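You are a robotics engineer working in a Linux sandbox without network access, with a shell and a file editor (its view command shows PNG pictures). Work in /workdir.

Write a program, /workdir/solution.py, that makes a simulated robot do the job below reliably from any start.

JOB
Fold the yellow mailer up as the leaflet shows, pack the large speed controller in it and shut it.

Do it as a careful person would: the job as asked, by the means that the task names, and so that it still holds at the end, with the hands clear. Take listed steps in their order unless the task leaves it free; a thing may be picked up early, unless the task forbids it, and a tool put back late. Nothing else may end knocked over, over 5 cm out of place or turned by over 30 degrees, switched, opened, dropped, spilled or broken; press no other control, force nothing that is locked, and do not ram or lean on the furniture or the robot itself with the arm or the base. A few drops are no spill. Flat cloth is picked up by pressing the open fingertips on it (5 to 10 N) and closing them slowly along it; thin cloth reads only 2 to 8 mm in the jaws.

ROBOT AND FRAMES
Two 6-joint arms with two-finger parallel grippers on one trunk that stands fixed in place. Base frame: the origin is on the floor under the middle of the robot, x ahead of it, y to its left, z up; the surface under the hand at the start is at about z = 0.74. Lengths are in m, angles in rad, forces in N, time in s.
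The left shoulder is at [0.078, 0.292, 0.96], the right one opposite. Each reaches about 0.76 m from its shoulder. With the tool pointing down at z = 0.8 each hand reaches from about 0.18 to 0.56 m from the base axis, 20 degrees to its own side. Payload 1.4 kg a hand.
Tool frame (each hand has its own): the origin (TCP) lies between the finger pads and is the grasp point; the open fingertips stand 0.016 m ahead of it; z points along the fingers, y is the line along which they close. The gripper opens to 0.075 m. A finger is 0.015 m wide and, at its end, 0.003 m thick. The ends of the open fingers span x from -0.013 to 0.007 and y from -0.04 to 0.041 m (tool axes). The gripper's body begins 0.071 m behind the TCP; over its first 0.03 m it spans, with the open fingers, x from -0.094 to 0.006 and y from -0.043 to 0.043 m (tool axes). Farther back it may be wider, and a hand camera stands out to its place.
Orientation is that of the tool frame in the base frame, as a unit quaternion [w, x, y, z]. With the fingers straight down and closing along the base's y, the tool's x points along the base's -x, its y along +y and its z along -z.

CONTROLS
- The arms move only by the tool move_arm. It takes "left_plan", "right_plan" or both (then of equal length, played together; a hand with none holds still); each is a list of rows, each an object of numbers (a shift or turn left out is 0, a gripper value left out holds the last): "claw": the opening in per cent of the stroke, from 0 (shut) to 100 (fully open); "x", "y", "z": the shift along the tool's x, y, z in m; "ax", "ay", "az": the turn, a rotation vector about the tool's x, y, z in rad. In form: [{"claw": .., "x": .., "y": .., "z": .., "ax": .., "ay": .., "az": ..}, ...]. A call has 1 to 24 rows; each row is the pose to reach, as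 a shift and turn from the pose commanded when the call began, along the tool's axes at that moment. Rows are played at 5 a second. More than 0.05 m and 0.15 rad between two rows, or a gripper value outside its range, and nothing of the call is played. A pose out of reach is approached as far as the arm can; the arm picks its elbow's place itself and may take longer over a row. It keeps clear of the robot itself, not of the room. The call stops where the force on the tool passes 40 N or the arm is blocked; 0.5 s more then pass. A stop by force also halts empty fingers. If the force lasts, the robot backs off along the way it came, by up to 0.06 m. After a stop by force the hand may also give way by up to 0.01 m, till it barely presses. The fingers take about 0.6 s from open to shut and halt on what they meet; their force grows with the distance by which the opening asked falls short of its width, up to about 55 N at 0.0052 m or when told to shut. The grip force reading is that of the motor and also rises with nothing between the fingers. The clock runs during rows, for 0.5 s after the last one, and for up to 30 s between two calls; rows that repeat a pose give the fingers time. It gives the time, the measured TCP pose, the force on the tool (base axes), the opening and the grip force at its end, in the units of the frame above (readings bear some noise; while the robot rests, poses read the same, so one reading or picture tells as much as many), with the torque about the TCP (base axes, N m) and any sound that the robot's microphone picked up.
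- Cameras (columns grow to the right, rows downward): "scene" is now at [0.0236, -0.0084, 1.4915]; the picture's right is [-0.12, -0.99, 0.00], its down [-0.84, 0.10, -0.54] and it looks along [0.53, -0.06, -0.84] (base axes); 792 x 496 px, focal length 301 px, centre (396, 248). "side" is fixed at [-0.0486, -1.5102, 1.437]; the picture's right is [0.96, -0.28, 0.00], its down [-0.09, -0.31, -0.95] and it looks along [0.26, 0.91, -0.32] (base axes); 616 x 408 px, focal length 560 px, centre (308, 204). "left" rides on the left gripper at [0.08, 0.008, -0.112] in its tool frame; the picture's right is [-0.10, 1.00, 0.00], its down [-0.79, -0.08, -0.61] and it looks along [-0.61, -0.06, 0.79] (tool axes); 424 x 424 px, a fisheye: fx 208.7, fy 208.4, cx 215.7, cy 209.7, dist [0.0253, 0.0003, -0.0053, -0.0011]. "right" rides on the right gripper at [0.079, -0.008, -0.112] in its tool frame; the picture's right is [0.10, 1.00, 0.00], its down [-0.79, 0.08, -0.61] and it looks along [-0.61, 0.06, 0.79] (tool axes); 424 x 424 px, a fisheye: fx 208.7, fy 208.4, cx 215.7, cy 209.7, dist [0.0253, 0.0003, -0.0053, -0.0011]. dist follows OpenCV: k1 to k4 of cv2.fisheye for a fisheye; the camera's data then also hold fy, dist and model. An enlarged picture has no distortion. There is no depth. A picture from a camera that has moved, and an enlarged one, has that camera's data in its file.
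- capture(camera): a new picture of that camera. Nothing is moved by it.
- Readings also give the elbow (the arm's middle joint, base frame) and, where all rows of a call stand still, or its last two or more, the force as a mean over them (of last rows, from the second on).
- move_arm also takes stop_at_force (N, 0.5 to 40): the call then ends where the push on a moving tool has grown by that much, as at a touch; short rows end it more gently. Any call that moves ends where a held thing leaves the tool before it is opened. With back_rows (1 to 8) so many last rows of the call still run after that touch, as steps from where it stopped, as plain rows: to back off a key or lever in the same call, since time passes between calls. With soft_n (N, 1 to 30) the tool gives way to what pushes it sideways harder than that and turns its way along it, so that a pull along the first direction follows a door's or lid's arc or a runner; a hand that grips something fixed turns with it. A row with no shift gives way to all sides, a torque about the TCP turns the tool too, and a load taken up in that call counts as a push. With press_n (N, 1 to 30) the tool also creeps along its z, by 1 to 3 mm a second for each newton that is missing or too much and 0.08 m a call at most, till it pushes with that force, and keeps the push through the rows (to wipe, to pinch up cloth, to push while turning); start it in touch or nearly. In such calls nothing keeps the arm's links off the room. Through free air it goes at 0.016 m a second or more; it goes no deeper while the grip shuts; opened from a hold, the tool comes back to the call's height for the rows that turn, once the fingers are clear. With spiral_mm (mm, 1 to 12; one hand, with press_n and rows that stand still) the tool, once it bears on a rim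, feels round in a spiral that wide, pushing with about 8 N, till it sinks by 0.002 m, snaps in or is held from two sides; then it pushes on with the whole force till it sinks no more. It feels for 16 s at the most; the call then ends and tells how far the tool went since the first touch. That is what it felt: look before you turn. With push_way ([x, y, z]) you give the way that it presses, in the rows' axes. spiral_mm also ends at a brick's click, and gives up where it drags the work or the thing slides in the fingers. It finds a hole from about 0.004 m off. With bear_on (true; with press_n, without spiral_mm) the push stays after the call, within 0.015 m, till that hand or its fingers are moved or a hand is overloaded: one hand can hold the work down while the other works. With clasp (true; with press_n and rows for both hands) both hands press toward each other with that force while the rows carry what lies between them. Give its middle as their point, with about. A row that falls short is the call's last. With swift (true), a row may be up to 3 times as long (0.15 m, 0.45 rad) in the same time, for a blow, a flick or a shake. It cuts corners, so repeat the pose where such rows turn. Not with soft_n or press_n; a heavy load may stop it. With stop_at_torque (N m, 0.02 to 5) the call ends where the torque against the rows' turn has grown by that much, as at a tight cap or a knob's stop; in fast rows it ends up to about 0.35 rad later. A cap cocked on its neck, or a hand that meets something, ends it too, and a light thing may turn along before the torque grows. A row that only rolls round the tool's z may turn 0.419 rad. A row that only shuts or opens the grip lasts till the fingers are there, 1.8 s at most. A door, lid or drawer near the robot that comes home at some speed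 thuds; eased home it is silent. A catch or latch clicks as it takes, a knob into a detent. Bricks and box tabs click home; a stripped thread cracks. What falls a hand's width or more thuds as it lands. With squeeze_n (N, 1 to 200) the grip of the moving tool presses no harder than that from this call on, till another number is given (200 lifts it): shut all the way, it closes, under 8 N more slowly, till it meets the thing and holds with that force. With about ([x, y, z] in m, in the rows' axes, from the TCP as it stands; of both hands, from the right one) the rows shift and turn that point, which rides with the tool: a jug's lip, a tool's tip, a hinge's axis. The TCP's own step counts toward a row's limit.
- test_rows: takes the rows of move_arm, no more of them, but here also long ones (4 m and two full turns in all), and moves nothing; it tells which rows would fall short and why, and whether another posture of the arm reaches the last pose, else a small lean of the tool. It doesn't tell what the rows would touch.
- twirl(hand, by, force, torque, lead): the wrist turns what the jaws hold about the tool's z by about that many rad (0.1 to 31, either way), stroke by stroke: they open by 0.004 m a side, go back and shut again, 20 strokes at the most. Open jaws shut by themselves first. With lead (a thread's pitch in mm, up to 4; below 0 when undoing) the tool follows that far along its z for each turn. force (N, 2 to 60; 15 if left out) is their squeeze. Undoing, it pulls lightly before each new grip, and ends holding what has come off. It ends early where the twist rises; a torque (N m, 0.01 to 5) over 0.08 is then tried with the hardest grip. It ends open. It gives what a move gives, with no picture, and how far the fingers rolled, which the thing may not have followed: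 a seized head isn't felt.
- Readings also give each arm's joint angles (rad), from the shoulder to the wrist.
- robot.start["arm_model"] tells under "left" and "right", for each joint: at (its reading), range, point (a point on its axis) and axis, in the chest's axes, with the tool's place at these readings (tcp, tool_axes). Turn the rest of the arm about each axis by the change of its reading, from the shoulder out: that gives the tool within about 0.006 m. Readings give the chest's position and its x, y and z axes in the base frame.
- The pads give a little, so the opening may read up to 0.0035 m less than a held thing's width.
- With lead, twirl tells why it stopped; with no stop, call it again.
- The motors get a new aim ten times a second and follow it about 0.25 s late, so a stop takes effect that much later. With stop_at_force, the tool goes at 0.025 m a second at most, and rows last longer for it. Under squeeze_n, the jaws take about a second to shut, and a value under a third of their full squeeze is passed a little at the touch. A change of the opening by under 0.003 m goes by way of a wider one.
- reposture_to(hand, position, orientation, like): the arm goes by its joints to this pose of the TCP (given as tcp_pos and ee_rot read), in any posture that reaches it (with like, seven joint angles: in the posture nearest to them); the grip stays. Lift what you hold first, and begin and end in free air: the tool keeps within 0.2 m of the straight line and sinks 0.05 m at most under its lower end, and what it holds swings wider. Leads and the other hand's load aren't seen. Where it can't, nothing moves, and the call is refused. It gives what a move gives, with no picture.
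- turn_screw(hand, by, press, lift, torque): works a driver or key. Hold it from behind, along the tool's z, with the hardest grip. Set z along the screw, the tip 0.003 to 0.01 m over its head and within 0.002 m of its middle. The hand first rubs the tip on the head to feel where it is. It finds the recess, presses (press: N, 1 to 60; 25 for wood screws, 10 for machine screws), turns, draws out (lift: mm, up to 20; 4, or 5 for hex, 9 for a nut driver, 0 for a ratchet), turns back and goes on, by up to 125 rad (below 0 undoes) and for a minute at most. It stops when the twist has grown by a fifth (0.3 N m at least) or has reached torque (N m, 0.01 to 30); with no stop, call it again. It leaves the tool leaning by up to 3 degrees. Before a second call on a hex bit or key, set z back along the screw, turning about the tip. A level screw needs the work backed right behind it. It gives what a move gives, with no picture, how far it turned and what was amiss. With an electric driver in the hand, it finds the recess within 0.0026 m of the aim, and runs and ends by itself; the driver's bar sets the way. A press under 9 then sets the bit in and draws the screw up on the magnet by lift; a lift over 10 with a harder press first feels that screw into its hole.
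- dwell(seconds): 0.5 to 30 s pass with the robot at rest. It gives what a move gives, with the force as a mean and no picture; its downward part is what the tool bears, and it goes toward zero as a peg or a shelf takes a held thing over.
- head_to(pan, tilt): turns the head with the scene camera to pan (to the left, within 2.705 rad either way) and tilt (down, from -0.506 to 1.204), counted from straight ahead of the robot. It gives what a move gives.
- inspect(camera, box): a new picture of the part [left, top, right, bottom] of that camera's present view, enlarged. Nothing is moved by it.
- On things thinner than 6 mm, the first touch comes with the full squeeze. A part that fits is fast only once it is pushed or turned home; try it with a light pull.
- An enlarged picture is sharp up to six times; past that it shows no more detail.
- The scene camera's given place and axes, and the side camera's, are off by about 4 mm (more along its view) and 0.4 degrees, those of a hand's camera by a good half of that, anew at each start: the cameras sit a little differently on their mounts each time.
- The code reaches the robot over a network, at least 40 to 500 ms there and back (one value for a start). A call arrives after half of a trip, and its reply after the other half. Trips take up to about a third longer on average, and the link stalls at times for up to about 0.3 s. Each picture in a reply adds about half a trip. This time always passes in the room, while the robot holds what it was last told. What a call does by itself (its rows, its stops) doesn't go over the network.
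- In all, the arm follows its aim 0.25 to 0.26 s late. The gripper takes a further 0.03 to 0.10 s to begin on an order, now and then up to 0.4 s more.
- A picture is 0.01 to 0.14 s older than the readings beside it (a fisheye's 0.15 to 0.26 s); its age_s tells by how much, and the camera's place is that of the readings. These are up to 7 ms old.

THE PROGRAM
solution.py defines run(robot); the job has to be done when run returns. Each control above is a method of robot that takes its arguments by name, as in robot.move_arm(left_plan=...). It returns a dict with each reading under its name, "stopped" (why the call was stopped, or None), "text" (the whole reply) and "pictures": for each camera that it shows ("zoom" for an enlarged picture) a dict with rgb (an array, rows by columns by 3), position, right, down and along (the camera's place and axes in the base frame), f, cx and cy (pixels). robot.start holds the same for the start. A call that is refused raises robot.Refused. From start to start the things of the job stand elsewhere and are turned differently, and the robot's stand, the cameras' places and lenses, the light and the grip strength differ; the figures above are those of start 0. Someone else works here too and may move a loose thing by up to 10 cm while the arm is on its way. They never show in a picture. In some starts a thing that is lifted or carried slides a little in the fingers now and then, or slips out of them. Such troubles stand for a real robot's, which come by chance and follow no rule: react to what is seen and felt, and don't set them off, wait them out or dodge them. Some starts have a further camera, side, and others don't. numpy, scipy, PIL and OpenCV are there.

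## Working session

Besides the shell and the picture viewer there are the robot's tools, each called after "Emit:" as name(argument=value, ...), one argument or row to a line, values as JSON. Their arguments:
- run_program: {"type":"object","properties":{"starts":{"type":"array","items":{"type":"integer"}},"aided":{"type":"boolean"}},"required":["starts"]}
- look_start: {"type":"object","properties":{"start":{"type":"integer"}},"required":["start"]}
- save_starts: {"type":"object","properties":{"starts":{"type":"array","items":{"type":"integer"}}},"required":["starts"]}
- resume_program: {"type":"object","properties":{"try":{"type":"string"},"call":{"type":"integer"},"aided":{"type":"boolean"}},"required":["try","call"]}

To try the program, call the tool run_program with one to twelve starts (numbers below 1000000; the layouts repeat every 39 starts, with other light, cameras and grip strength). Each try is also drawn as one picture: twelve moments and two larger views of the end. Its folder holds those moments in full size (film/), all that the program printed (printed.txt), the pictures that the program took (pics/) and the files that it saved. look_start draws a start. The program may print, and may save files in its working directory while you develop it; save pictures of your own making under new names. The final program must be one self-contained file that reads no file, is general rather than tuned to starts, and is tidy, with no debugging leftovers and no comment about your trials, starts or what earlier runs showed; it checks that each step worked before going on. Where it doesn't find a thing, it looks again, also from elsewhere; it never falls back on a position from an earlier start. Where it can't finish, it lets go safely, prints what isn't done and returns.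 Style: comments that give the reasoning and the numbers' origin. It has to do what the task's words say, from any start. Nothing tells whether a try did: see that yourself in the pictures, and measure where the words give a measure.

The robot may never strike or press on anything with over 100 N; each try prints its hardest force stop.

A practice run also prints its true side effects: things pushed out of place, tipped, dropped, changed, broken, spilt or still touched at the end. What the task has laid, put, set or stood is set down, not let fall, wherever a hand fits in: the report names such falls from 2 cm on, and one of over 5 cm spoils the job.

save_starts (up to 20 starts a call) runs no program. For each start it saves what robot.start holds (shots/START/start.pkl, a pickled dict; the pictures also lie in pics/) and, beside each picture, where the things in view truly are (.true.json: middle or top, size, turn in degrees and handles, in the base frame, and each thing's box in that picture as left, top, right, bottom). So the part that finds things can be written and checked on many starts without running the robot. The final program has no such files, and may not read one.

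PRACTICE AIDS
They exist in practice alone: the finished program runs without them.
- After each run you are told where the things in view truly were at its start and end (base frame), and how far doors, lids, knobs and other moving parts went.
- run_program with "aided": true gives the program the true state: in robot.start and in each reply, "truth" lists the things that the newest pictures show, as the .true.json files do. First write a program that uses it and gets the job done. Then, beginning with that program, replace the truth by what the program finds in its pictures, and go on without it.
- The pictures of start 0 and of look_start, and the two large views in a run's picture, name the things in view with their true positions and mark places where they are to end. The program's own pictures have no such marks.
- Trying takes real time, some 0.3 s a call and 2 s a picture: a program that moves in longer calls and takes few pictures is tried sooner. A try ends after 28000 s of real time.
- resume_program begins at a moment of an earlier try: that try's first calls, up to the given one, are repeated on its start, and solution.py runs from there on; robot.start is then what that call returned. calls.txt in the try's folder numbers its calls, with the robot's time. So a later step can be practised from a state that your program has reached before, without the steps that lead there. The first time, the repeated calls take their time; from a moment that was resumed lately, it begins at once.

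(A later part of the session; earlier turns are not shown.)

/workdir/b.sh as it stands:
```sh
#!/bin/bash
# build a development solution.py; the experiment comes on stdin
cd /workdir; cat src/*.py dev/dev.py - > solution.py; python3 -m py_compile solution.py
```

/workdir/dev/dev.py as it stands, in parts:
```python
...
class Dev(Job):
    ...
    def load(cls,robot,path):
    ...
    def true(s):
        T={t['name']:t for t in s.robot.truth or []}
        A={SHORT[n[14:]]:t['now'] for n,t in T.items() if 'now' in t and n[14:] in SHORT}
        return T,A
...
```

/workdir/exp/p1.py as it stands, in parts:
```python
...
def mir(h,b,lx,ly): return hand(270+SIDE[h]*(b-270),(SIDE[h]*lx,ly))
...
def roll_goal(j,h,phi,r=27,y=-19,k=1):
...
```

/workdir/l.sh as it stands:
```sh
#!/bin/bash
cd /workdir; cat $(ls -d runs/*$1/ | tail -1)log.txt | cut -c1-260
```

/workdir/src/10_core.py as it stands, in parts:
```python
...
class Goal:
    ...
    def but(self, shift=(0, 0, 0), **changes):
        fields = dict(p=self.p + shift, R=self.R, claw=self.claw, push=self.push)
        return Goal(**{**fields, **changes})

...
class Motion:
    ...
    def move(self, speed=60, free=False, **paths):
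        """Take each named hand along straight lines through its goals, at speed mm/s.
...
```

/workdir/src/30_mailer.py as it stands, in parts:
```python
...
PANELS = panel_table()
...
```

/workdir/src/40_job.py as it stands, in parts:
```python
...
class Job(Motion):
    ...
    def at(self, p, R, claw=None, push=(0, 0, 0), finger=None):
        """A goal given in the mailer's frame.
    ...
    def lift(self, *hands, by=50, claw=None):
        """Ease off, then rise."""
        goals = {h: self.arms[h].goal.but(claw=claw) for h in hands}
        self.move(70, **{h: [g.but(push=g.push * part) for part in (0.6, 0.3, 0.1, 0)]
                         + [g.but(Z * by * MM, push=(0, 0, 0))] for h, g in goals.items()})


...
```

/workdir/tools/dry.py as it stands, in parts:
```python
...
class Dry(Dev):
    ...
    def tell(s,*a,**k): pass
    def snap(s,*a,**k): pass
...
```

```bash
cd /workdir; cat src/10_core.py src/30_mailer.py src/40_job.py dev/dev.py
```

```text
"""Fold the yellow roll-end mailer, pack the speed controller in it and shut it."""
import cv2
import numpy as np
from scipy.ndimage import gaussian_filter1d
from scipy.optimize import least_squares
from scipy.spatial.transform import Rotation

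MM = 1e-3
TABLE = 0.74            # height of the table top, from the robot's description
HANDS = ("left", "right")
X, Y, Z = np.eye(3)


class Failed(Exception):
    """A step that could not be done; the text says which."""


# ---------------------------------------------------------------- geometry

def unit(v):
    v = np.asarray(v, float)
    return v / (np.linalg.norm(v, axis=-1, keepdims=True) + 1e-12)


def skew(a):
    return np.array([[0, -a[2], a[1]], [a[2], 0, -a[0]], [-a[1], a[0], 0]])


def rot(vector):
    """Rotation matrix of a rotation vector."""
    return cv2.Rodrigues(np.asarray(vector, float))[0]


def rotvec(matrix):
    return Rotation.from_matrix(matrix).as_rotvec()


def turn(axis, degrees):
    return rot(np.asarray(axis) * np.radians(degrees))


def from_quaternion(q):
    return Rotation.from_quat([q[1], q[2], q[3], q[0]]).as_matrix()


def wrap(degrees):
    return (degrees + 180) % 360 - 180


# ---------------------------------------------------------------- one arm

JOINTS = [0, 1, 3, 4, 5, 6]             # the third of the seven readings is a dummy
TIP = np.array([0, 0, 16 * MM])         # the fingertips' end in the tool frame
# Joint servo stiffness (N m/rad): the wrist is much softer than the rest.
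STIFFNESS = np.array([80., 80, 80, 10, 10, 10])
# How far (rad) a joint trails its command through friction, going up and going down, and
# how much more per N m that it bears.  Typical readings; each arm refines them from its own.
TRAIL = np.array([[6.5, 6, 2, 17, 19, 13], [6.5, 10, 9, 16, 18, 14]]) * MM
TRAIL_PER_LOAD = np.array([0, 2.3, 2.3, 0, 0, 0]) * MM
WRIST_LAG = np.array([0, 0, 0, 0.4, 0.4, 0.4])  # rows by which a joint lags behind the others
# Typical difference between a joint and its motor's reading: sag per N m of weight,
# wind-up per rad of trail, and play (rad).  Calibration adds what differs from these.
SAG = np.array([0, 1, 1, 15, 15, 15]) * MM
WIND_UP = -np.array([0.1, 0.08, 0.05, 0.15, 0.15, 0.15])
PLAY = -np.array([2.3, 0, 0, 1, 1.5, 2.5]) * MM
PLAY_TRAIL = np.array([2.5, 2.5, 2.5, 5, 5, 5]) * MM
MIN_ELBOW = 0.55        # the elbow is straight at 0.24 rad, and the arm erratic near there


def winding(trail):
    """The trail that counts for wind-up: in the wrist, only a fifth of what exceeds friction."""
    return trail - np.repeat([0, 0.8], 3) * (trail - np.clip(trail, -0.03, 0.03))


class Arm:
    """Kinematics of one arm and a learnt correction from its readings to its true pose.

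    Poses are those of the fingertips' end.  "Joints" without more said are free of
    wind-up and play: what the motors would read if they pushed neither way.
    """

    def __init__(self, start, name):
        self.name = name
        model = start["arm_model"][name]
        axes, origin = np.array(start["chest axes"]).T, np.array(start["chest position"])
        self.q0 = np.array(model["at"])[JOINTS]
        self.limits = np.array(model["range"])[JOINTS] + [0.07, -0.07]  # room for the lead
        self.limits[2, 0] = MIN_ELBOW
        self.points = np.array(model["point"])[JOINTS] @ axes.T + origin
        self.axes = unit(np.array(model["axis"])[JOINTS] @ axes.T)
        self.R0 = rot(rotvec(axes @ np.array(model["tool_axes"]).T))
        self.p0 = axes @ np.array(model["tcp"]) + origin + self.R0 @ TIP
        camera = Picture(start["pictures"][name])
        self.mount = self.R0.T @ (camera.p - self.p0), self.R0.T @ camera.R
        self.reading = self.q0.copy()
        self.command = self.q0.copy()
        self.trail = TRAIL.copy()
        self.claw = 100.0
        self.width = start[name + "_width"]
        self.force = np.zeros(3)
        self.sightings = []
        self.errors = np.zeros(self.error_terms(self.q0, np.zeros(6))[2].shape[1])
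        self.goal = Goal(*self.pose())

    def chain(self, q):
        """Nominal tip pose, Jacobian and joint places at the joint angles q."""
        R, t = np.eye(3), np.zeros(3)
        axes, points = np.empty((6, 3)), np.empty((6, 3))
        for i in range(6):
            axes[i], points[i] = R @ self.axes[i], R @ self.points[i] + t
            R = R @ rot(self.axes[i] * (q[i] - self.q0[i]))
            t = points[i] - R @ self.points[i]
        p = R @ self.p0 + t
        return p, R @ self.R0, np.vstack([np.cross(axes, p - points).T, axes.T]), points

    @staticmethod
    def weight(p, R, J, at):
        """The torque (N m) of the arm's weight on each joint, from what chain gives."""
        masses = ((1.5, (at[1] + at[2]) / 2), (1.0, (at[2] + at[3]) / 2), (0.45, at[4]),
                  (0.4, at[5]), (0.7, p + R @ [-0.044, 0, -0.105]))     # kg, rough guesses
        weight = np.zeros(6)
        for link, (mass, place) in enumerate(masses, start=2):
            moments = np.cross(place - at[:link], -9.81 * mass * Z)
            weight[:link] += np.sum(moments * J[3:, :link].T, axis=1)
        return weight

    def lead(self, q, way, push):
        """How far the command must lie from q to overcome friction this way and to push."""
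        p, R, J, at = self.chain(q)
        load = J[:3].T @ push / STIFFNESS
        # The robot counts as blocked when some 0.14 m or 0.45 rad off its command.
        load /= max(1, np.linalg.norm(J[:3] @ load) / 0.105, np.linalg.norm(J[3:] @ load) / 0.33)
        borne = np.abs(load * STIFFNESS - self.weight(p, R, J, at))
        return load + way * (np.where(way > 0, *self.trail) + TRAIL_PER_LOAD * borne)

    def error_terms(self, q, trail):
        """The expected pose at readings q, and how each unknown error would shift it.

        Columns are scaled to the size that each error may have: the camera's mount (six
        columns, which move the camera alone), the joints' zeros, the arm's foot, the two
        long links, and the joints' sag, wind-up and play.
        """
        p, R, J, at = self.chain(q)
        weight = self.weight(p, R, J, at)
        play, trail = np.tanh(trail / PLAY_TRAIL), winding(trail)
        shift = J @ (SAG * weight + WIND_UP * trail + PLAY * play)
        nil = np.zeros((3, 3))
        terms = np.hstack([
            np.block([[R * 2.2 * MM, skew(R @ self.mount[0]) @ R * 0.004], [nil, R * 0.004]]),
            J * [0.015, 0.015, 0.015, 0.04, 0.04, 0.04],
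            np.block([[np.eye(3) * 0.01, -skew(p - at[0]) * 0.01], [nil, np.eye(3) * 0.01]]),
            np.vstack([np.diff(at[1:4], axis=0).T * 0.005, nil[:, :2]]),
            J * weight * SAG * 0.5, J * trail * 0.05, J * play * PLAY * 0.5])
        return p + shift[:3], rot(shift[3:]) @ R, terms, J

    def true_pose(self, q, trail=np.zeros(6)):
        p, R, terms, J = self.error_terms(q, trail)
        shift = terms[:, 6:] @ self.errors[6:]
        return p + shift[:3], rot(shift[3:]) @ R, J

    def pose(self):
        """Where the fingertips are now."""
        return self.true_pose(self.reading, self.command - self.reading)[:2]

    def camera_pose(self):
        p, R, terms, _ = self.error_terms(self.reading, self.command - self.reading)
        shift = terms @ self.errors
        R = rot(shift[3:]) @ R
        return p + shift[:3] + R @ self.mount[0], R @ self.mount[1]

    def slack(self, trail):
        """By how much the joints differ from their readings at this trail."""
        return ((WIND_UP + 0.05 * self.errors[-12:-6]) * winding(trail)
                + PLAY * (1 + 0.5 * self.errors[-6:]) * np.tanh(trail / PLAY_TRAIL))

    def joints(self):
        return self.reading + self.slack(self.command - self.reading)

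    def learn(self, camera_p, camera_R):
        """Refine the errors with one measured pose of the hand's camera (ridge regression)."""
        p, R, terms, _ = self.error_terms(self.reading, self.command - self.reading)
        seen_R = camera_R @ self.mount[1].T
        miss = np.r_[camera_p - seen_R @ self.mount[0] - p, rotvec(seen_R @ R.T)]
        scale = 1 / np.repeat([0.6 * MM, 0.003], 3)     # scatter that the model leaves
        self.sightings.append((terms * scale[:, None], miss * scale))
        A, b = (np.concatenate(part) for part in zip(*self.sightings))
        self.errors = np.linalg.solve(A.T @ A + np.eye(A.shape[1]), A.T @ b)

    def solve(self, p, R, seed):
        """Joints that truly put the tips at (p, R), or None where there are none."""
        q = np.array(seed)
        for _ in range(30):
            now_p, now_R, J = self.true_pose(q)
            miss = np.r_[p - now_p, rotvec(R @ now_R.T)]
            step = np.linalg.solve(J.T @ J + 1e-6 * np.eye(6), J.T @ miss)
            q += step * min(1, 0.4 / (np.abs(step).max() + 1e-12))
            if np.abs(miss).max() < 5e-4:
                inside = np.all(q > self.limits[:, 0]) and np.all(q < self.limits[:, 1])
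                return q if inside else None
            q[2] = max(q[2], 0.35)
        return None


class Goal:
    """A pose for the fingertips, with the claw's opening (%) and a force (N) to exert."""

    def __init__(self, p, R, claw=None, push=(0, 0, 0)):
        self.p, self.R, self.claw, self.push = np.array(p, float), R, claw, np.array(push, float)

    def but(self, shift=(0, 0, 0), **changes):
        fields = dict(p=self.p + shift, R=self.R, claw=self.claw, push=self.push)
        return Goal(**{**fields, **changes})

    def toward(self, other, part):
        return Goal(self.p + part * (other.p - self.p),
                    rot(part * rotvec(other.R @ self.R.T)) @ self.R, other.claw,
                    self.push + part * (other.push - self.push))


# ---------------------------------------------------------------- both arms in motion

class Motion:
    """Plays paths of the fingertips, leading each joint by its friction."""

    def __init__(self, robot):
        self.robot = robot
        self.arms = {name: Arm(robot.start, name) for name in HANDS}
        self.options = {}

    def move(self, speed=60, free=False, **paths):
        """Take each named hand along straight lines through its goals, at speed mm/s.

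        The paths of two hands have equally many goals and keep step.
        """
        paths = {h: [path] if isinstance(path, Goal) else path for h, path in paths.items()}
        last = {h: self.arms[h].goal for h in paths}
        seed = {h: self.arms[h].joints() for h in paths}
        tracks = {h: [] for h in paths}
        for goals in zip(*paths.values()):
            goals = dict(zip(paths, goals))
            # A turn counts as the way of a point 100 mm from the tips; rows last 0.2 s.
            rows = max(max(np.linalg.norm(g.p - last[h].p) / (0.2 * speed * MM),
                           np.linalg.norm(rotvec(g.R @ last[h].R.T)) / min(0.002 * speed, 0.12))
                       for h, g in goals.items())
            rows = max(1, int(np.ceil(rows - 0.1)))
            for h, goal in goals.items():
                for row in range(1, rows + 1):
                    between = last[h].toward(goal, row / rows)
                    seed[h] = self.arms[h].solve(between.p, between.R, seed[h])
                    if seed[h] is None:
                        raise Failed(f"the {h} hand cannot reach {between.p.round(3).tolist()}")
                    tracks[h].append((seed[h], between))
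            last = goals
        self.follow(tracks, free)

    def swing(self, **goals):
        """Take hands through free air to their goals, joint by joint."""
        ends = {h: self.arms[h].solve(g.p, g.R, self.arms[h].joints()) for h, g in goals.items()}
        for h, end in ends.items():
            if end is None:
                raise Failed(f"the {h} hand cannot reach {goals[h].p.round(3).tolist()}")
        now = {h: self.arms[h].joints() for h in goals}
        rows = 3 + int(max(np.linalg.norm(ends[h] - now[h]) for h in goals) / 0.16)
        parts = (1 - np.cos(np.pi * np.arange(1, rows + 1) / rows)) / 2
        self.follow({h: [(now[h] + part * (ends[h] - now[h]), goals[h]) for part in parts]
                     for h in goals}, free=True)

    def settle(self, *hands, within=1.2):
        """Repeat the last goals till the tips are within so many mm of them."""
        for _ in range(3):
            arms = [self.arms[h] for h in hands]
            off = {a.name: a.goal for a in arms
                   if np.linalg.norm(a.pose()[0] - a.goal.p) > within * MM}
            if off:
                self.move(free=True, **off)

    def follow(self, tracks, free):
        """Turn joint tracks into commands that allow for friction and force, and play them.

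        Where a track ends in free air, what it misses by corrects the arm's idea of friction.
        """
        plans, last_ways = {}, {}
        for h, track in tracks.items():
            arm = self.arms[h]
            # A first row takes up the slack; the last step is eased out and then held.
            track = [(arm.joints(), arm.goal.but(claw=track[0][1].claw))] + track
            track.insert(-1, (0.25 * track[-2][0] + 0.75 * track[-1][0], track[-1][1]))
            rates = np.gradient([q for q, _ in track], axis=0)
            ways = np.clip(rates / 0.0005, -1, 1)
            rates[[0, -1]] = 0
            plans[h] = []
            for (q, goal), way, rate in zip(track, ways, rates):
                lead = arm.lead(q, way, goal.push)
                plans[h].append((q + lead - arm.slack(lead) + WRIST_LAG * rate, goal.claw))
            plans[h].append(plans[h][-1])
            arm.goal, last_ways[h] = track[-1][1], ways[-1]
        count = len(next(iter(plans.values())))
        for part in np.array_split(np.arange(count), -(-count // 24)):
            self.play({h: [plan[i] for i in part] for h, plan in plans.items()})
        for h, way in last_ways.items() if free else ():
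            short = np.clip((tracks[h][-1][0] - self.arms[h].joints()) * way, -0.008, 0.008)
            self.arms[h].trail += 0.4 * short * [way == 1, way == -1]

    def play(self, plans, **options):
        """One call of move_arm with rows given as (commanded joints, claw)."""
        calls = {}
        for h, plan in plans.items():
            arm = self.arms[h]
            p0, R0 = arm.chain(arm.command)[:2]
            calls[h + "_plan"] = rows = []
            for q, claw in plan:
                p, R = arm.chain(q)[:2]
                step = np.r_[R0.T @ (p - R @ TIP - p0) + TIP, rotvec(R0.T @ R)]
                rows.append(dict(zip(("x", "y", "z", "ax", "ay", "az"), map(float, step))))
                if claw is not None and claw != arm.claw:
                    rows[-1]["claw"] = arm.claw = float(claw)
                # Swift rows may turn by over 0.15 rad, which a change of lead can need.
                if np.linalg.norm(rotvec(arm.chain(arm.command)[1].T @ R)) > 0.145 or \
                        np.linalg.norm(arm.chain(arm.command)[0] - p) > 0.045:
                    options["swift"] = True
                arm.command = q
        reply = self.robot.move_arm(**calls, **options, **self.options)
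        self.options = {}
        self.read(reply)
        if reply["stopped"] or "out of reach" in reply["text"]:
            for h in plans:
                arm = self.arms[h]
                arm.command = arm.reading.copy()
                arm.goal = Goal(*arm.pose())
            raise Failed(reply["stopped"] or "a hand fell short")

    def read(self, reply):
        for h, arm in self.arms.items():
            # The TCP's place is given ten times finer than the joint angles: use both.
            q = np.array(reply[h + "_joint angles"])[JOINTS]
            p, R, J, _ = arm.chain(q)
            miss = np.array(reply[h + "_tcp_pos"]) + R @ TIP - p
            arm.reading = q + J[:3].T @ np.linalg.solve(J[:3] @ J[:3].T + 0.01 * np.eye(3), miss)
            arm.width = reply[h + "_width"]
            arm.force = np.array(reply[h + "_contact_force"])


# ---------------------------------------------------------------- the folding mailer

def panel_table():
    """Each panel's parent, its direction and hinge distance from the middle, and its shape."""
    def both_x(half):
        return half + [(-x, y) for x, y in half[::-1]]

    def both_y(half):
        return half + [(x, -y) for x, y in half[::-1]]
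    panels = {
        "floor": (None, Y, 0, both_x([(83.3, -51.5), (83.3, 51.5)])),
        "front": ("floor", -Y, 51.5, both_x([(5.3, -95), (10.7, -104.4), (80, -104.4),
                                             (80, -51.5)])),
        "back": ("floor", Y, 51.5, both_x([(80, 51.5), (80, 104.4)])),
        "lid": ("back", Y, 104.4, both_x([(72.2, 104.4), (72.2, 204)])),
        "flap": ("lid", Y, 204, both_x([(67.3, 204), *HALF_OUTLINE[-5:]]))}
    ear = [(80, 55), (123.2, 55), (126.9, 58.7), (126.9, 86.9), (102.5, 100.8), (80, 102.8)]
    for side, s in (("left", -1), ("right", 1)):
        for name, parent, hinge, shape in (
                ("front ear", "front", 80, [(x, -y) for x, y in ear[::-1]]),
                ("back ear", "back", 80, ear),
                ("outer", "floor", 83.3, both_y([(83.3, -51.5), (89, -52.9), (136.3, -52.9)])),
                ("top", side + " outer", 136.3, both_y([(136.3, -48.6), (143.1, -48.6)])),
                ("inner", side + " top", 143.1, both_y([(143.1, -48.6), (193.7, -45.7)])),
                ("wing", "lid", 72.2, HALF_OUTLINE[-15:-6])):
            panels[f"{side} {name}"] = parent, s * X, hinge, [(s * x, y) for x, y in shape[::s]]
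    return panels


PANELS = panel_table()


def panel_frames(angles):
    """For each panel the (R, t) that takes its flat points to where the folds put them."""
    frames = {}
    for name, (parent, out, hinge, _) in PANELS.items():
        R, t = frames.get(parent, (np.eye(3), np.zeros(3)))
        fold, pivot = turn(np.cross(out, Z), angles.get(name, 0)), out * hinge + Z * CARD / 2
        frames[name] = R @ fold, t + R @ (pivot - fold @ pivot)
    return frames


# ---------------------------------------------------------------- the job

DOWN = np.diag([-1.0, 1, -1])       # fingers straight down, closing along the base's y
STROKE = 75.0                       # mm between the fully open fingers
SIDE = {"left": -1, "right": 1}     # the sign of the mailer's x on each hand's side


class Job(Motion):
    def __init__(self, robot):
        super().__init__(robot)
        self.scene = Picture(robot.start["pictures"]["scene"])
        self.scene_error = np.zeros(6)
        self.place = None

    def look(self, points, margin=6):
        """An enlarged scene picture that holds these base-frame points."""
        pixels = self.scene.project(points)
        low = np.clip(pixels.min(axis=0) - margin, 0, self.scene.size - 20)
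        high = np.clip(pixels.max(axis=0) + margin, low + 20, self.scene.size)
        reply = self.robot.inspect(camera="scene", box=[int(v) for v in (*low, *high)])
        picture = Picture(reply["pictures"]["zoom"])
        picture.nudge(self.scene_error)
        return picture

    def hand_picture(self, hand):
        picture = Picture(self.robot.capture(camera=hand)["pictures"][hand])
        picture.p, picture.R = self.arms[hand].camera_pose()
        return picture

    def park(self, *hands):
        self.swing(**{h: Goal([0.25, -0.38 * SIDE[h], 0.98], DOWN, 0) for h in hands or HANDS})

    def find_blank(self):
        self.scene = Picture(self.robot.capture(camera="scene")["pictures"]["scene"])
        share, place = search_blank(self.scene)
        picture = self.look(place.to_base(RIM_POINTS), 12)
        p, R = picture.p, picture.R
        self.place, share2 = fit_blank(picture, place, (30, 15, 6, 3), free_camera=True)
        self.scene_error = np.r_[picture.p - p, rotvec(picture.R @ R.T)]
        log("blank", share, share2, vars(self.place)["origin"], self.place.yaw, self.scene_error*1000)

    def calibrate(self):
        views = [(0, 60, 130, 0, 0, 20), (30, 20, 110, 35, 0, 70), (-20, 80, 90, 10, -20, 0),
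                 (60, 0, 90, 40, 10, 30), (0, 30, 80, 0, 10, 90), (80, 60, 90, 20, -25, 50),
                 (20, 60, 80, 30, 0, -20), (0, 20, 70, 10, 0, 40)]
        for h in HANDS:
            s, arm = SIDE[h], self.arms[h]
            for i, (out, ahead, up, roll, pitch, yaw) in enumerate(views):
                goal = Goal(self.place.origin + np.array([ahead, -s * out, up]) * MM,
                            turn(X, s * roll) @ turn(Y, pitch) @ turn(Z, s * yaw) @ DOWN)
                if arm.solve(goal.p, goal.R, arm.joints()) is None:
                    continue
                self.swing(**{h: goal})
                self.sight(h, first=i < 2)
            self.park(h)

    def sight(self, h, first=False):
        arm = self.arms[h]
        picture = self.hand_picture(h)
        p, R = picture.p, picture.R
        tip = R.T @ (arm.pose()[0] - p)
        count = fit_camera(picture, self.place, (25, 14, 7, 3, 3) if first else (10, 5, 3, 3))
        log("sight", h, count, "tip miss", (picture.p + picture.R @ tip - arm.pose()[0]) * 1000)
        if count > 100:
            arm.learn(picture.p, picture.R)

    def at(self, p, R, claw=None, push=(0, 0, 0), finger=None):
        """A goal given in the mailer's frame.

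        With finger, p is not between the fingertips but on the one that lies that way.
        """
        if finger is not None:
            p = p - R[:, 1] * np.sign(R[:, 1] @ finger) * STROKE * claw / 200
        return Goal(self.place.to_base(p), self.place.R @ R, claw, self.place.R @ push)

    def press(self, force, above=45, within=5, **goals):
        """Set hands down from above, gently, and then bear down with force."""
        self.swing(**{h: g.but(Z * above * MM) for h, g in goals.items()})
        self.move(70, True, **{h: g.but(Z * 6 * MM) for h, g in goals.items()})
        self.settle(*goals, within=within)
        self.move(15, **{h: [g, g.but(push=-Z * force / 2), g.but(push=-Z * force)]
                         for h, g in goals.items()})

    def lift(self, *hands, by=50, claw=None):
        """Ease off, then rise."""
        goals = {h: self.arms[h].goal.but(claw=claw) for h in hands}
        self.move(70, **{h: [g.but(push=g.push * part) for part in (0.6, 0.3, 0.1, 0)]
                         + [g.but(Z * by * MM, push=(0, 0, 0))] for h, g in goals.items()})


def hand(camera, lean=(0, 0)):
    """A hand's axes in the mailer's frame.

    It points down with its camera toward the bearing `camera` (degrees from the mailer's x);
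    then its body leans by lean degrees toward x and y.
    """
    return rot(np.radians([-lean[1], lean[0], 0])) @ turn(Z, camera) @ np.diag([1.0, -1, -1])

# ================= development only
import pickle, json, os, time, traceback
np.set_printoptions(precision=1, suppress=True, linewidth=200)
_LOG=None;SEEN_A={};SEEN_P={};CKS={}
import lzma
def log(*a):
    global _LOG
    if _LOG is None: _LOG=open('log.txt','a')
    print(*[round(float(x),3) if isinstance(x,(float,np.floating)) else x for x in a],file=_LOG,flush=True)
SHORT={'front wall':'F','back wall':'B','lid':'lid','tuck flap':'flap'}
for s_ in('left','right'):
    for a_,b_ in {'outer wall':'O','wall top':'T','inner wall':'I','front ear':'fe','back ear':'be','lid wing':'w'}.items(): SHORT[s_+' '+a_]=s_[0]+b_
class Spy:
    def __init__(s,robot,n=0):
        s.r=robot;s.start=robot.start;s.Refused=robot.Refused;s.n=n;s.truth=robot.start.get('truth');s.clock=0;s.last=None
    def __getattr__(s,name):
        f=getattr(s.r,name)
        def g(**k):
            r=f(**k);s.n+=1
            if r.get('truth'): s.truth=r['truth']
            s.clock=r.get('clock',s.clock)
            if name in('move_arm','dwell'):
                s.last=r
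                ex=[l for l in r['text'].split('\n') if not l.startswith(('clock','left_','right_','chest','head','left joints','right joints'))]
                if ex: log('  !!',s.n,[e[:110] for e in ex if not e.startswith('stops so far')])
            return r
        return g
class Dev(Job):
    rec=None;options={}
    def __init__(s,robot):
        super().__init__(Spy(robot));s.rec=[]
    def save(s,name=None):
        d={k:v for k,v in vars(s).items() if k not in('robot','rec')}
        def plain(o):
            if type(o).__module__==Job.__module__: return ('__obj__',type(o).__name__,plain(vars(o)))
            if isinstance(o,dict): return {k:plain(v) for k,v in o.items() if k!='rgb'}
            if isinstance(o,list): return [plain(v) for v in o]
            return o
        CKS[s.robot.n]=pickle.dumps(plain(d))
        if name: log('CHECKPOINT',name,'call',s.robot.n,'t',s.robot.clock)
    @classmethod
    def load(cls,robot,path):
        if isinstance(path,str): n,d=pickle.load(open('/workdir/runs/'+path,'rb'))
        else:
            import glob;n=path[1];d=pickle.loads(pickle.loads(lzma.decompress(open(glob.glob('/workdir/runs/%03d_*/cks.pkl'%path[0])[0],'rb').read()))[n])
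        def back(o):
            if isinstance(o,tuple) and len(o)==3 and isinstance(o[0],str) and o[0]=='__obj__':
                x=object.__new__(globals()[o[1]]);vars(x).update(back(o[2]));return x
            if isinstance(o,dict): return {k:back(v) for k,v in o.items()}
            if isinstance(o,list): return [back(v) for v in o]
            return o
        s=object.__new__(cls);vars(s).update(back(d));s.robot=Spy(robot,n);s.rec=[]
        for a in s.arms.values():
            if a.trail[1,0]<0: a.trail=TRAIL.copy()
        return s
    def true(s):
        T={t['name']:t for t in s.robot.truth or []}
        A={SHORT[n[14:]]:t['now'] for n,t in T.items() if 'now' in t and n[14:] in SHORT}
        return T,A
    def tplace(s,*a):
        m=s.true()[0].get('yellow mailer')
        if m: s.place=Place(m['centre'][0]-.0015,m['centre'][1]+.0005,m['yaw'])
        s.save()
    def wait(s,t):
        s.read(s.robot.dwell(seconds=t))
    def tell(s,label='',only=None):
        s.save();T,A=s.true();m=T.get('yellow mailer');o=''
        if m and s.place: o='m%s %.0f t%s'%(np.round(s.place.to_mailer(m['centre'])).astype(int).tolist(),m['yaw']-s.place.yaw,m['tilt'])
        tips=' '.join('%s%s'%(h[0].upper(),np.round(s.place.to_mailer(a.pose()[0]),1).tolist())+'f%s'%np.round(a.force@s.place.R).astype(int).tolist()+('w%.0f g%.0f'%(a.width*1000,s.robot.last[h+'_grasp_force'] if s.robot.last else 0) if a.width>.002 else '') for h,a in s.arms.items() if a.pose()[0][2]<0.96 and np.linalg.norm(a.pose()[0]-SEEN_P.get(h,0))>.0015 or a.pose()[0][2]<0.85 and a.width>.002);SEEN_P.update({h:a.pose()[0] for h,a in s.arms.items()})
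        log(s.robot.n,label,tips.replace(', ',','),o.replace(', ',','),' '.join(f'{k}={v:.1f}' if abs(v)<5 else f'{k}={v:.0f}' for k,v in sorted(A.items()) if abs(v-SEEN_A.get(k,0))>.8));SEEN_A.update({k:v for k,v in A.items() if abs(v-SEEN_A.get(k,0))>.8})
    def snap(s,label='',cams=('side','scene'),at=(0,20,40),rad=0.15):
        p=s.place.to_base(at);ims=[]
        for c in cams:
            if c in HANDS: im=s.robot.capture(camera=c)['pictures'][c]['rgb']
            else:
                if c=='side' and not hasattr(s,'sidecam'): s.sidecam=Picture(s.robot.capture(camera='side')['pictures']['side'])
                cam=s.scene if c=='scene' else s.sidecam
                u,v=cam.project(p);r=rad*cam.focal[0]/((p-cam.p)@cam.R[:,2]);W,H=cam.size
                im=s.robot.inspect(camera=c,box=[int(max(0,u-r)),int(max(0,v-r*.66)),int(min(W,u+r)),int(min(H,v+r*.66))])['pictures']['zoom']['rgb']
            ims.append(cv2.resize(np.asarray(im),None,fx=400/im.shape[0],fy=400/im.shape[0],interpolation=cv2.INTER_AREA))
        im=np.ascontiguousarray((255*(np.hstack(ims)[...,::-1]/255.)**.75).astype('u1'));cv2.putText(im,f'{s.robot.n} {label}',(5,25),0,.9,(255,255,0),2)
        cv2.imwrite(f'snap_{s.robot.n:04d}.jpg',im);s.tell('snap '+str(label))
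    def follow(s,tracks,*a,**k):
        before={h:s.arms[h].joints() for h in tracks}
        super().follow(tracks,*a,**k)
        for h,t in tracks.items():
            a=s.arms[h];s.rec.append(dict(h=h,n=s.robot.n,before=before[h],track=np.array([q for q,_ in t]),joints=a.joints(),reading=a.reading,command=a.command,force=a.force,push=a.goal.push,err=a.pose()[0]-a.goal.p))
        s.save()
def run(robot):
    j=Dev.load(robot,RESUME) if RESUME else Dev(robot)
    try: experiment(j)
    except Exception as e: log('EXC',[(f.name,f.lineno) for f in traceback.extract_tb(e.__traceback__)[1:]],repr(e)[:200])
    open('cks.pkl','wb').write(lzma.compress(pickle.dumps(CKS),preset=1))
    pickle.dump(j.rec,open('rec.pkl','wb'))
RESUME=None;ANG={};SKIP=[]
```

```bash
cd /workdir; ./l.sh 046_start28 | cut -c1-200; ls runs | tail -3; ls runs/046_start28 runs/046_start28/pics | head -40; cat tools/show.py; python3 - <<'E'
import json,glob
f=sorted(glob.glob('shots/28/pics/*scene*.true.json'))[0]
for t in json.load(open(f)) if isinstance(json.load(open(f)),list) else json.load(open(f)).get('things'): print(t)
E
```

```text
187 ready L[-111.0,75.8,14.9]f[-1,1,2] R[35.6,1.8,8.5]f[-1,1,14] m[1,1,1] 0 t0 B=82 F=81 lI=6 lbe=77 lfe=88 rbe=77 rfe=85
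188 lag[-3 -3 -3] L[-48.6,30.9,12.0]f[-2,-4,2] m[1,1,1] 0 t0 B=80 F=82 lbe=150
190 rest L[-150.3,20.4,20.0]f[1,0,-2] m[1,1,1] 0 t0 F=80 lbe=87 lfe=82 rw=-6
197 ready L[-38.3,2.1,8.1]f[2,0,15] R[113.1,75.3,13.6]f[2,-2,3] m[1,1,1] 0 t0 rI=8
198 lag[ 3 -2 -4] R[48.7,31.7,11.3]f[3,-4,2] m[1,1,1] 0 t0 B=79 rbe=157
200 rest R[151.1,20.5,20.2]f[-3,2,-3] m[1,1,1] 0 t0 rbe=90 rfe=84
209 nb L[-35.6,-19.7,6.3]f[0,0,19] R[67.5,60.1,34.5]f[-1,7,-2] m[1,0,1] 0 t0 B=87 rw=-4.7
210  R[70.6,-88.1,28.8]f[5,-2,4] m[1,0,1] 0 t0 B=86
211 nf R[71.6,-78.3,28.7]f[4,-6,4] m[0,1,1] 0 t0 F=93
212  R[150.0,-83.8,47.5]f[-2,2,-2] m[0,1,1] 0 t0 F=88
218 under R[169.6,-27.5,23.0]f[1,0,-3]w45 g0 m[0,1,1] 0 t0 rI=12 rO=1.5 rT=1.6
219 up R[73.2,-28.3,117.2]f[4,-4,1]w45 g0 m[0,1,1] 0 t0 F=87 rI=18 rO=78 rT=7 rfe=88
220 rest R[168.2,-28.7,115.4]f[-2,-1,-4]w44 g0 m[0,1,1] 0 t0 rI=11 rT=1.4 rfe=85
222 90 lag[-1.3  1.  -0. ] L[-36.8,-18.0,6.6]f[0,-1,20] R[110.9,-17.0,82.7]f[3,-3,-1]w55 g0 m[0,1,1] 0 t0 rI=14 rO=87 rT=3.9 rfe=89
223 150 lag[-8.9  1.1 -1.4] R[71.1,-17.1,70.5]f[1,0,4]w45 g0 m[0,1,1] 0 t0 rI=28 rO=90 rT=42 rfe=90
224 180 lag[-1.2 -3.8 -8.6] R[75.5,-21.9,48.5]f[0,1,4]w51 g0 m[0,1,1] 0 t0 rI=26 rO=82 rT=87 rfe=88
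225 210 lag[-3.1 -5.7 -6.3] R[67.0,-24.1,36.7]f[2,0,4]w35 g1 m[0,1,1] 0 t0 rI=29 rO=88 rT=98 rbe=89
226 240 lag[-1.6 -4.8 -2.1] R[71.7,-23.6,30.9]f[4,-3,1]w27 g0 m[0,1,1] 0 t0 rI=50 rO=89 rfe=89
227 268 lag[-4.1 -3.8  2.8] R[75.4,-22.8,30.5]f[1,2,2]w18 g54 m[0,1,1] 0 t0 rI=62
229 pinch R[75.6,-23.9,30.4]f[10,-3,5]w18 g51 m[0,1,1] 0 t0 rI=67 rT=93
231 off L[-38.2,-14.4,85.7]f[1,0,-3] R[75.5,-20.5,98.7]f[1,0,-3]w33 g0 m[0,1,1] 0 t0 rI=35 rO=51 rT=55 rfe=85
234 snap right L[-166.4,-24.2,106.2]f[0,3,-1] R[211.8,-26.6,117.5]f[-4,3,0]w33 g0 m[1,1,1] 0 t0 
242 under L[-170.5,-27.7,22.2]f[-3,2,-3]w45 g1 R[34.6,-19.1,7.3]f[-2,1,16] m[-2,2,1] -1 t0 lI=10 lO=2.8 lT=2.1 rI=36 rO=42 rT=59
243 up L[-75.2,-30.0,113.4]f[-1,2,-2]w45 g1 m[-2,2,1] -1 t0 F=85 lI=15 lO=79 lT=7 lbe=88 lfe=88
244 rest L[-169.1,-29.4,113.9]f[2,-2,0]w45 g0 m[-2,2,1] -1 t0 lI=9 lT=1.3
246 90 lag[ 0.5 -0.8 -1.3] L[-111.7,-18.8,81.4]f[-3,-3,0]w55 g0 R[35.9,-17.9,7.3]f[-1,0,17] m[-1,2,1] -1 t0 lI=12 lO=88 lT=4.3 lbe=89 lfe=89
247 150 lag[ 3.2 -2.8 -3.5] L[-76.8,-21.0,68.4]f[-2,1,4]w45 g0 m[-1,2,1] -1 t0 lI=23 lO=90 lT=46 lbe=90 lfe=90
248 180 lag[ 3.1 -2.5 -4.5] L[-73.7,-20.6,52.5]f[-1,1,3]w52 g0 m[-1,2,1] -1 t0 lI=22 lT=75
249 210 lag[ 2.6 -4.1 -2.2] L[-67.5,-22.5,40.8]f[-1,2,5]w36 g0 m[-1,2,1] -1 t0 lI=23 lT=95
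  !! 250 ['stopped in row 4 (left hand): the held thing left the tool; the commanded pose is now the measured one']
250 stop L[-72.9,-21.6,35.9]f[4,2,0]w27 g1 R[38.1,-18.4,5.9]f[1,-2,7] m[-1,2,1] -1 t0 lI=44 lT=96 lbe=90 lfe=90
251 240 lag[ 1.  -2.8  1.6] L[-72.3,-21.7,34.6]f[-3,-2,5]w26 g3 R[34.7,-19.4,6.8]f[1,-3,20] m[-1,2,1] -1 t0 F=86 lI=46
252 268 lag[ 2.8 -2.6  6. ] L[-76.7,-21.6,33.7]f[-8,-2,11]w16 g49 R[35.2,-20.6,5.3]f[1,1,21] m[-1,2,1] -1 t0 lI=63 lO=89 lT=97
254 pinch L[-76.4,-21.3,34.0]f[-9,-3,8]w16 g48 m[-1,2,1] -1 t0 lI=65 lT=95
256 off L[-77.9,-22.2,99.1]f[1,-1,-3]w34 g0 R[37.6,-16.4,81.7]f[0,0,-3] m[-1,2,1] -1 t0 lI=35 lO=51 lT=56 lfe=88 rI=35 rT=55
259 snap left L[-208.8,-32.2,115.4]f[1,3,0]w34 g0 R[171.0,-26.8,99.5]f[-3,4,-1] m[1,2,1] 0 t0 lbe=87 rO=40 rT=54
044_start28
045_start28
046_start28
runs/046_start28:
calls.txt
cks.pkl
film
film.png
log.txt
pics
printed.txt
rec.pkl
snap_0234.jpg
snap_0259.jpg
solution.py

runs/046_start28/pics:
232_zoom.json
232_zoom.png
288_zoom.json
288_zoom.png
289_zoom.json
289_zoom.png
314_zoom.json
314_zoom.png
315_zoom.json
315_zoom.png
import sys,glob,cv2,numpy as np,os
# usage: show.py [run-suffix] [first] [last] ; montage of snap_*.jpg
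a=sys.argv[1:]
d=sorted(glob.glob('/workdir/runs/*'+(a[0] if a and a[0]!='.' else '')+'/'))[-1]
fs=sorted(glob.glob(d+'snap_*.jpg'))
if len(a)>1: fs=[f for f in fs if int(a[1])<=int(f[-8:-4])<=int(a[2])]
H=int(os.environ.get('H',270));W=int(os.environ.get('W',1260))
ims=[cv2.imread(f) for f in fs] or [np.zeros((400,10,3),'u1')];ims=[cv2.resize(i,None,fx=H/i.shape[0],fy=H/i.shape[0],interpolation=cv2.INTER_AREA)[:H,:W] for i in ims]
rows=[[]]
for i in ims:
    if sum(k.shape[1] for k in rows[-1])+i.shape[1]>W: rows.append([])
    rows[-1].append(i)
rows=[np.hstack(r) for r in rows];w=max(r.shape[1] for r in rows)
cv2.imwrite('/workdir/view/a.png',np.vstack([np.pad(r,((0,0),(0,w-r.shape[1]),(0,0))) for r in rows]));print(d,len(fs))
{'name': 'yellow mailer', 'centre': [0.406, 0.127, 0.741], 'size': [0.166, 0.103, 0.003], 'yaw': -70.0, 'tilt': 0, 'foot_top_z': [0.74, 0.743], 'box': [304, 228, 392, 292]}
{'name': 'large speed controller', 'centre': [0.524, -0.156, 0.758], 'size': [0.058, 0.046, 0.037], 'yaw': 98.0, 'tilt': 0, 'foot_top_z': [0.74, 0.777], 'box': [465, 200, 496, 226]}
{'name': 'yellow mailer inside', 'top': [0.41, 0.128, 0.743], 'size': [0.122, 0.076], 'yaw': -70.0}
{'name': 'blue plug', 'centre': [0.372, -0.531, 0.746], 'size': [0.011, 0.011, 0.047], 'yaw': -180.0, 'tilt': 90, 'foot_top_z': [0.74, 0.751], 'box': [660, 283, 684, 289]}
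{'name': 'orange plug', 'centre': [0.317, -0.531, 0.746], 'size': [0.011, 0.011, 0.047], 'yaw': -180.0, 'tilt': 90, 'foot_top_z': [0.74, 0.751], 'box': [667, 309, 693, 315]}
{'name': 'blue lead', 'centre': [0.375, -0.415, 0.743], 'corners': [[0.372, -0.32, 0.745], [0.372, -0.51, 0.745], [0.372, -0.51, 0.745], [0.372, -0.32, 0.745]], 'top_z': 0.746, 'box': [567, 280, 661, 286]}
{'name': 'orange lead', 'centre': [0.32, -0.415, 0.743], 'corners': [[0.317, -0.32, 0.745], [0.317, -0.51, 0.745], [0.317, -0.51, 0.745], [0.317, -0.32, 0.745]], 'top_z': 0.746, 'box': [571, 306, 669, 313]}
{'name': 'red plug', 'centre': [0.262, -0.529, 0.746], 'size': [0.011, 0.011, 0.042], 'yaw': -180.0, 'tilt': 90, 'foot_top_z': [0.74, 0.751], 'box': [676, 336, 700, 343]}
{'name': 'red lead', 'centre': [0.265, -0.415, 0.743], 'corners': [[0.262, -0.32, 0.745], [0.262, -0.51, 0.745], [0.262, -0.51, 0.745], [0.262, -0.32, 0.745]], 'top_z': 0.746, 'box': [576, 333, 677, 341]}
{'name': 'yellow mailer left front ear', 'centre': [0.299, 0.197, 0.741], 'handles': [[0.297, 0.214, 0.741]], 'moves': 'turns', 'axis': [0.94, 0.34, 0.0], 'pivot': [0.305, 0.175, 0.741], 'now': -0.0, 'shut_open': [90.0, 0.0], 'box': [291, 292, 319, 317]}
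{'name': 'yellow mailer left outer wall', 'centre': [0.369, 0.23, 0.741], 'moves': 'turns', 'axis': [0.94, 0.34, 0.0], 'pivot': [0.378, 0.205, 0.741], 'now': -0.0, 'shut_open': [90.0, 0.0], 'box': [276, 249, 312, 300]}
{'name': 'yellow mailer front wall', 'centre': [0.333, 0.1, 0.741], 'moves': 'turns', 'axis': [-0.34, 0.94, 0.0], 'pivot': [0.358, 0.109, 0.741], 'now': 0.0, 'shut_open': [90.0, 0.0], 'box': [313, 269, 398, 315]}
{'name': 'blue plug', 'centre': [0.372, -0.298, 0.746], 'size': [0.011, 0.011, 0.047], 'yaw': 0.0, 'tilt': 90, 'foot_top_z': [0.74, 0.751], 'box': [543, 278, 567, 284]}
{'name': 'yellow mailer left wall top', 'centre': [0.359, 0.258, 0.741], 'moves': 'turns', 'axis': [0.94, 0.34, 0.0], 'pivot': [0.36, 0.255, 0.741], 'now': -0.0, 'shut_open': [90.0, 0.0], 'box': [274, 256, 285, 299]}
{'name': 'orange plug', 'centre': [0.317, -0.298, 0.746], 'size': [0.011, 0.011, 0.047], 'yaw': 0.0, 'tilt': 90, 'foot_top_z': [0.74, 0.751], 'box': [547, 304, 571, 310]}
{'name': 'yellow mailer left inner wall', 'centre': [0.349, 0.285, 0.741], 'handles': [[0.343, 0.303, 0.741]], 'moves': 'turns', 'axis': [0.94, 0.34, 0.0], 'pivot': [0.358, 0.261, 0.741], 'now': -0.0, 'shut_open': [90.0, 0.0], 'box': [250, 257, 282, 305]}
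```

```bash
cd /workdir; cat > /tmp/e.py <<'E'
RESUME=(46,225)
def safe(j,*a,**k):
    try: j.move(*a,**k)
    except Failed as e:
        if 'held thing' not in str(e): raise
        j.tell('stop');j.move(*a,**{h:(g[-1] if isinstance(g,list) else g) for h,g in k.items()})
def experiment(j):
    h='right';s=1;o='left';SKIP[:]=list(PANELS)
    for phi,r in((225,34),(240,40)):
        g=roll_goal(j,h,phi,r);safe(j,40,**{h:g[0].but(push=j.place.R@[0,0,-1]),o:g[1]});j.tell(phi)
    R=mir(h,270,0,-20)
    j.options=dict(squeeze_n=12)
    for z,w,f in((20,26,2),(23,20,3),(26,14,4),(29,4,4),(29,4,0),(27,4,-4),(25,4,-8)):
        safe(j,30,**{h:j.at((s*(85-max(w,10)/2),-19,z),R,w/.75,(-s*2,0,f))});j.tell((z,w,f))
    j.snap('p',('scene',),at=(70*s,0,40),rad=.1)
    j.lift(h,by=70,claw=45);j.snap('off',('scene',),at=(70*s,0,40),rad=.1)
E
cat exp/p1.py /tmp/e.py | ./b.sh
```

```text
(no output)
```

Emit:
resume_program(
  try="046_start28",
  call=225,
  aided=true,
)

```text
start 28: the program ran to its end; ended at 570 s after 12 calls; force stops 0; side effects: return box is still touched; picture: runs/047_start28/film.png
truly, at the start (base frame, m): yellow mailer middle [0.406, 0.127, 0.741], turned -70.0 degrees; large speed controller middle [0.524, -0.156, 0.758], turned 98.0 degrees; yellow mailer inside top [0.41, 0.128, 0.743], turned -70.0 degrees; blue plug middle [0.372, -0.531, 0.746], turned -180.0 degrees; orange plug middle [0.317, -0.531, 0.746], turned -180.0 degrees; blue lead middle [0.375, -0.415, 0.743]; orange lead middle [0.32, -0.415, 0.743]; red plug middle [0.262, -0.529, 0.746], turned -180.0 degrees; red lead middle [0.265, -0.415, 0.743]; yellow mailer left front ear middle [0.299, 0.197, 0.741], turned to -0.0 degrees (shut 90.0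, open 0.0); yellow mailer left outer wall middle [0.369, 0.23, 0.741], turned to -0.0 degrees (shut 90.0, open 0.0); yellow mailer front wall middle [0.333, 0.1, 0.741], turned to 0.0 degrees (shut 90.0, open 0.0); blue plug middle [0.372, -0.298, 0.746], turned 0.0 degrees; yellow mailer left wall top middle [0.359, 0.258, 0.741], turned to -0.0 degrees (shut 90.0, open 0.0); orange plug middle [0.317, -0.298, 0.746], turned 0.0 degrees; yellow mailer left inner wall middle [0.349, 0.285, 0.741], turned to -0.0 degrees (shut 90.0, open 0.0)
truly, at the end (base frame, m): yellow mailer middle [0.389, 0.062, 0.741], turned -89.0 degrees; large speed controller middle [0.524, -0.156, 0.758], turned 98.0 degrees; yellow mailer inside top [0.393, 0.062, 0.743], turned -89.0 degrees; yellow mailer left front ear middle [0.357, 0.144, 0.768], turned to 81.4 degrees (shut 90.0, open 0.0); yellow mailer front wall middle [0.336, 0.061, 0.768], turned to 86.4 degrees (shut 90.0, open 0.0); yellow mailer right inner wall middle [0.39, -0.031, 0.802], turned to 41.3 degrees (shut 90.0, open 0.0); yellow mailer left back ear middle [0.419, 0.143, 0.768], turned to 86.5 degrees (shut 90.0, open 0.0); yellow mailer left outer wall middle [0.388, 0.172, 0.742], turned to 1.0 degrees (shut 90.0, open 0.0); yellow mailer right wall top middle [0.39, -0.054, 0.786], turned to 56.6 degrees (shut 90.0, open 0.0); yellow mailer right lid wing middle [0.45, -0.029, 0.845], turned to -4.7 degrees (shut 90.0, open 0.0); yellow mailer right front ear middle [0.359, -0.02, 0.768], turned to 85.4 degrees (shut 90.0, open 0.0); yellow mailer back wall middle [0.442, 0.062, 0.768], turned to 86.2 degrees (shut 90.0, open 0.0); yellow mailer right outer wall middle [0.39, -0.039, 0.762], turned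 to 50.6 degrees (shut 90.0, open 0.0); yellow mailer right back ear middle [0.42, -0.019, 0.768], turned to 88.7 degrees (shut 90.0, open 0.0); yellow mailer left wall top middle [0.388, 0.201, 0.742], turned to 0.5 degrees (shut 90.0, open 0.0); yellow mailer lid middle [0.447, 0.062, 0.844], turned to -0.3 degrees (shut 90.0, open 0.0)
truly, parts that move: yellow mailer left front ear turns from 90 (shut) to 0 (open) degrees: -0 at the start, -0 to 87.6 on the way, 81.4 at the end; yellow mailer left outer wall turns from 90 (shut) to 0 (open) degrees: -0 at the start, -0 to 1.6 on the way, 1 at the end; yellow mailer front wall turns from 90 (shut) to 0 (open) degrees: 0 at the start, 0 to 92.7 on the way, 86.4 at the end; yellow mailer left wall top turns from 90 (shut) to 0 (open) degrees: -0 at the start, -0 to 0.6 on the way, 0.5 at the end; yellow mailer left inner wall turns from 90 (shut) to 0 (open) degrees: -0 at the start, -0 to 6.5 on the way, 6.5 at the end; yellow mailer right inner wall turns from 90 (shut) to 0 (open) degrees: 7.8 at the start, 7.8 to 74.6 on the way, 41.3 at the end; yellow mailer right wall top turns from 90 (shut) to 0 (open) degrees: 0.3 at the start, 0.3 to 98 on the way, 56.6 at the end; yellow mailer right lid wing turns from 90 (shut) to 0 (open) degrees: -5.6 at the start, -5.6 to -4.7 on the way, -4.7 at the end
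```

```bash
cd /workdir; ./l.sh
```

```text
226 225 L[-36.7,-17.8,6.6]f[-1,1,20] R[68.3,-23.2,33.2]f[5,-5,3]w34 g1 m[0,1,1] 0 t0 B=86 F=86 lbe=86 lfe=81 rI=36 rO=88 rT=98 rbe=89 rfe=89 rw=-4.7
227 240 R[69.2,-20.2,23.6]f[3,-3,4]w30 g0 m[0,1,1] 0 t0 rI=51
228 (20, 26, 2) R[72.8,-20.0,21.4]f[8,-4,0]w26 g3 m[0,1,1] 0 t0 rI=57 rO=89
229 (23, 20, 3) R[74.5,-18.5,21.9]f[-2,4,-5]w23 g9 m[0,1,1] 0 t0 rI=62 rT=97
230 (26, 14, 4) R[74.7,-18.9,23.0]f[-2,3,-7]w22 g8 m[0,1,2] 0 t0 rI=65 rT=96
231 (29, 4, 4) R[77.0,-18.4,25.3]f[1,-1,-9]w21 g7 m[0,1,3] 0 t1 lO=1.5 rI=70 rT=92
232 (29, 4, 0) R[75.7,-19.0,25.5]f[1,-1,-7]w20 g8 m[0,1,3] 0 t1 rI=72 rT=90
233 (27, 4, -4) R[74.0,-18.1,26.2]f[-1,1,-5]w20 g8 m[0,1,3] 0 t1 
234 (25, 4, -8) R[72.1,-19.4,23.2]f[-1,1,9]w20 g8 m[0,1,1] 0 t0 rI=75 rT=89
235 snap p R[72.1,-19.4,23.2]f[-1,1,9]w20 g8 m[0,1,1] 0 t0 
237 snap off R[78.0,-18.5,97.1]f[0,1,-2]w34 g0 m[0,1,1] 0 t0 rI=41 rO=51 rT=57 rfe=85
```

```bash
cd /workdir; cat >> exp/p1.py <<'E'

def safe(j,*a,**k):
    try: j.move(*a,**k)
    except Failed as e:
        if 'held thing' not in str(e): raise
        j.tell('stop');j.move(*a,**{h:(g[-1] if isinstance(g,list) else g) for h,g in k.items()})
E
cat > /tmp/e.py <<'E'
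RESUME=(47,227)
def experiment(j):
    h='right';s=1;o='left';SKIP[:]=list(PANELS)
    def g(z,w,lean,f):
        R=mir(h,270,lean,-20)
        return j.at((s*86,-19,z),R,w/.75,(-s*2,0,f),finger=s*X)
    for a in((14,38,0,-1),(14,28,-3,0),(14,22,-8,1),(14,16,-12,2),(15,10,-12,2),(16,5,-12,2),(16,5,-5,-5)):
        safe(j,30,**{h:g(*a)});j.tell(a)
    j.lift(h,by=70,claw=45);j.snap('off',('scene',),at=(70*s,0,40),rad=.1)
E
cat exp/p1.py /tmp/e.py | ./b.sh
```

```text
(no output)
```

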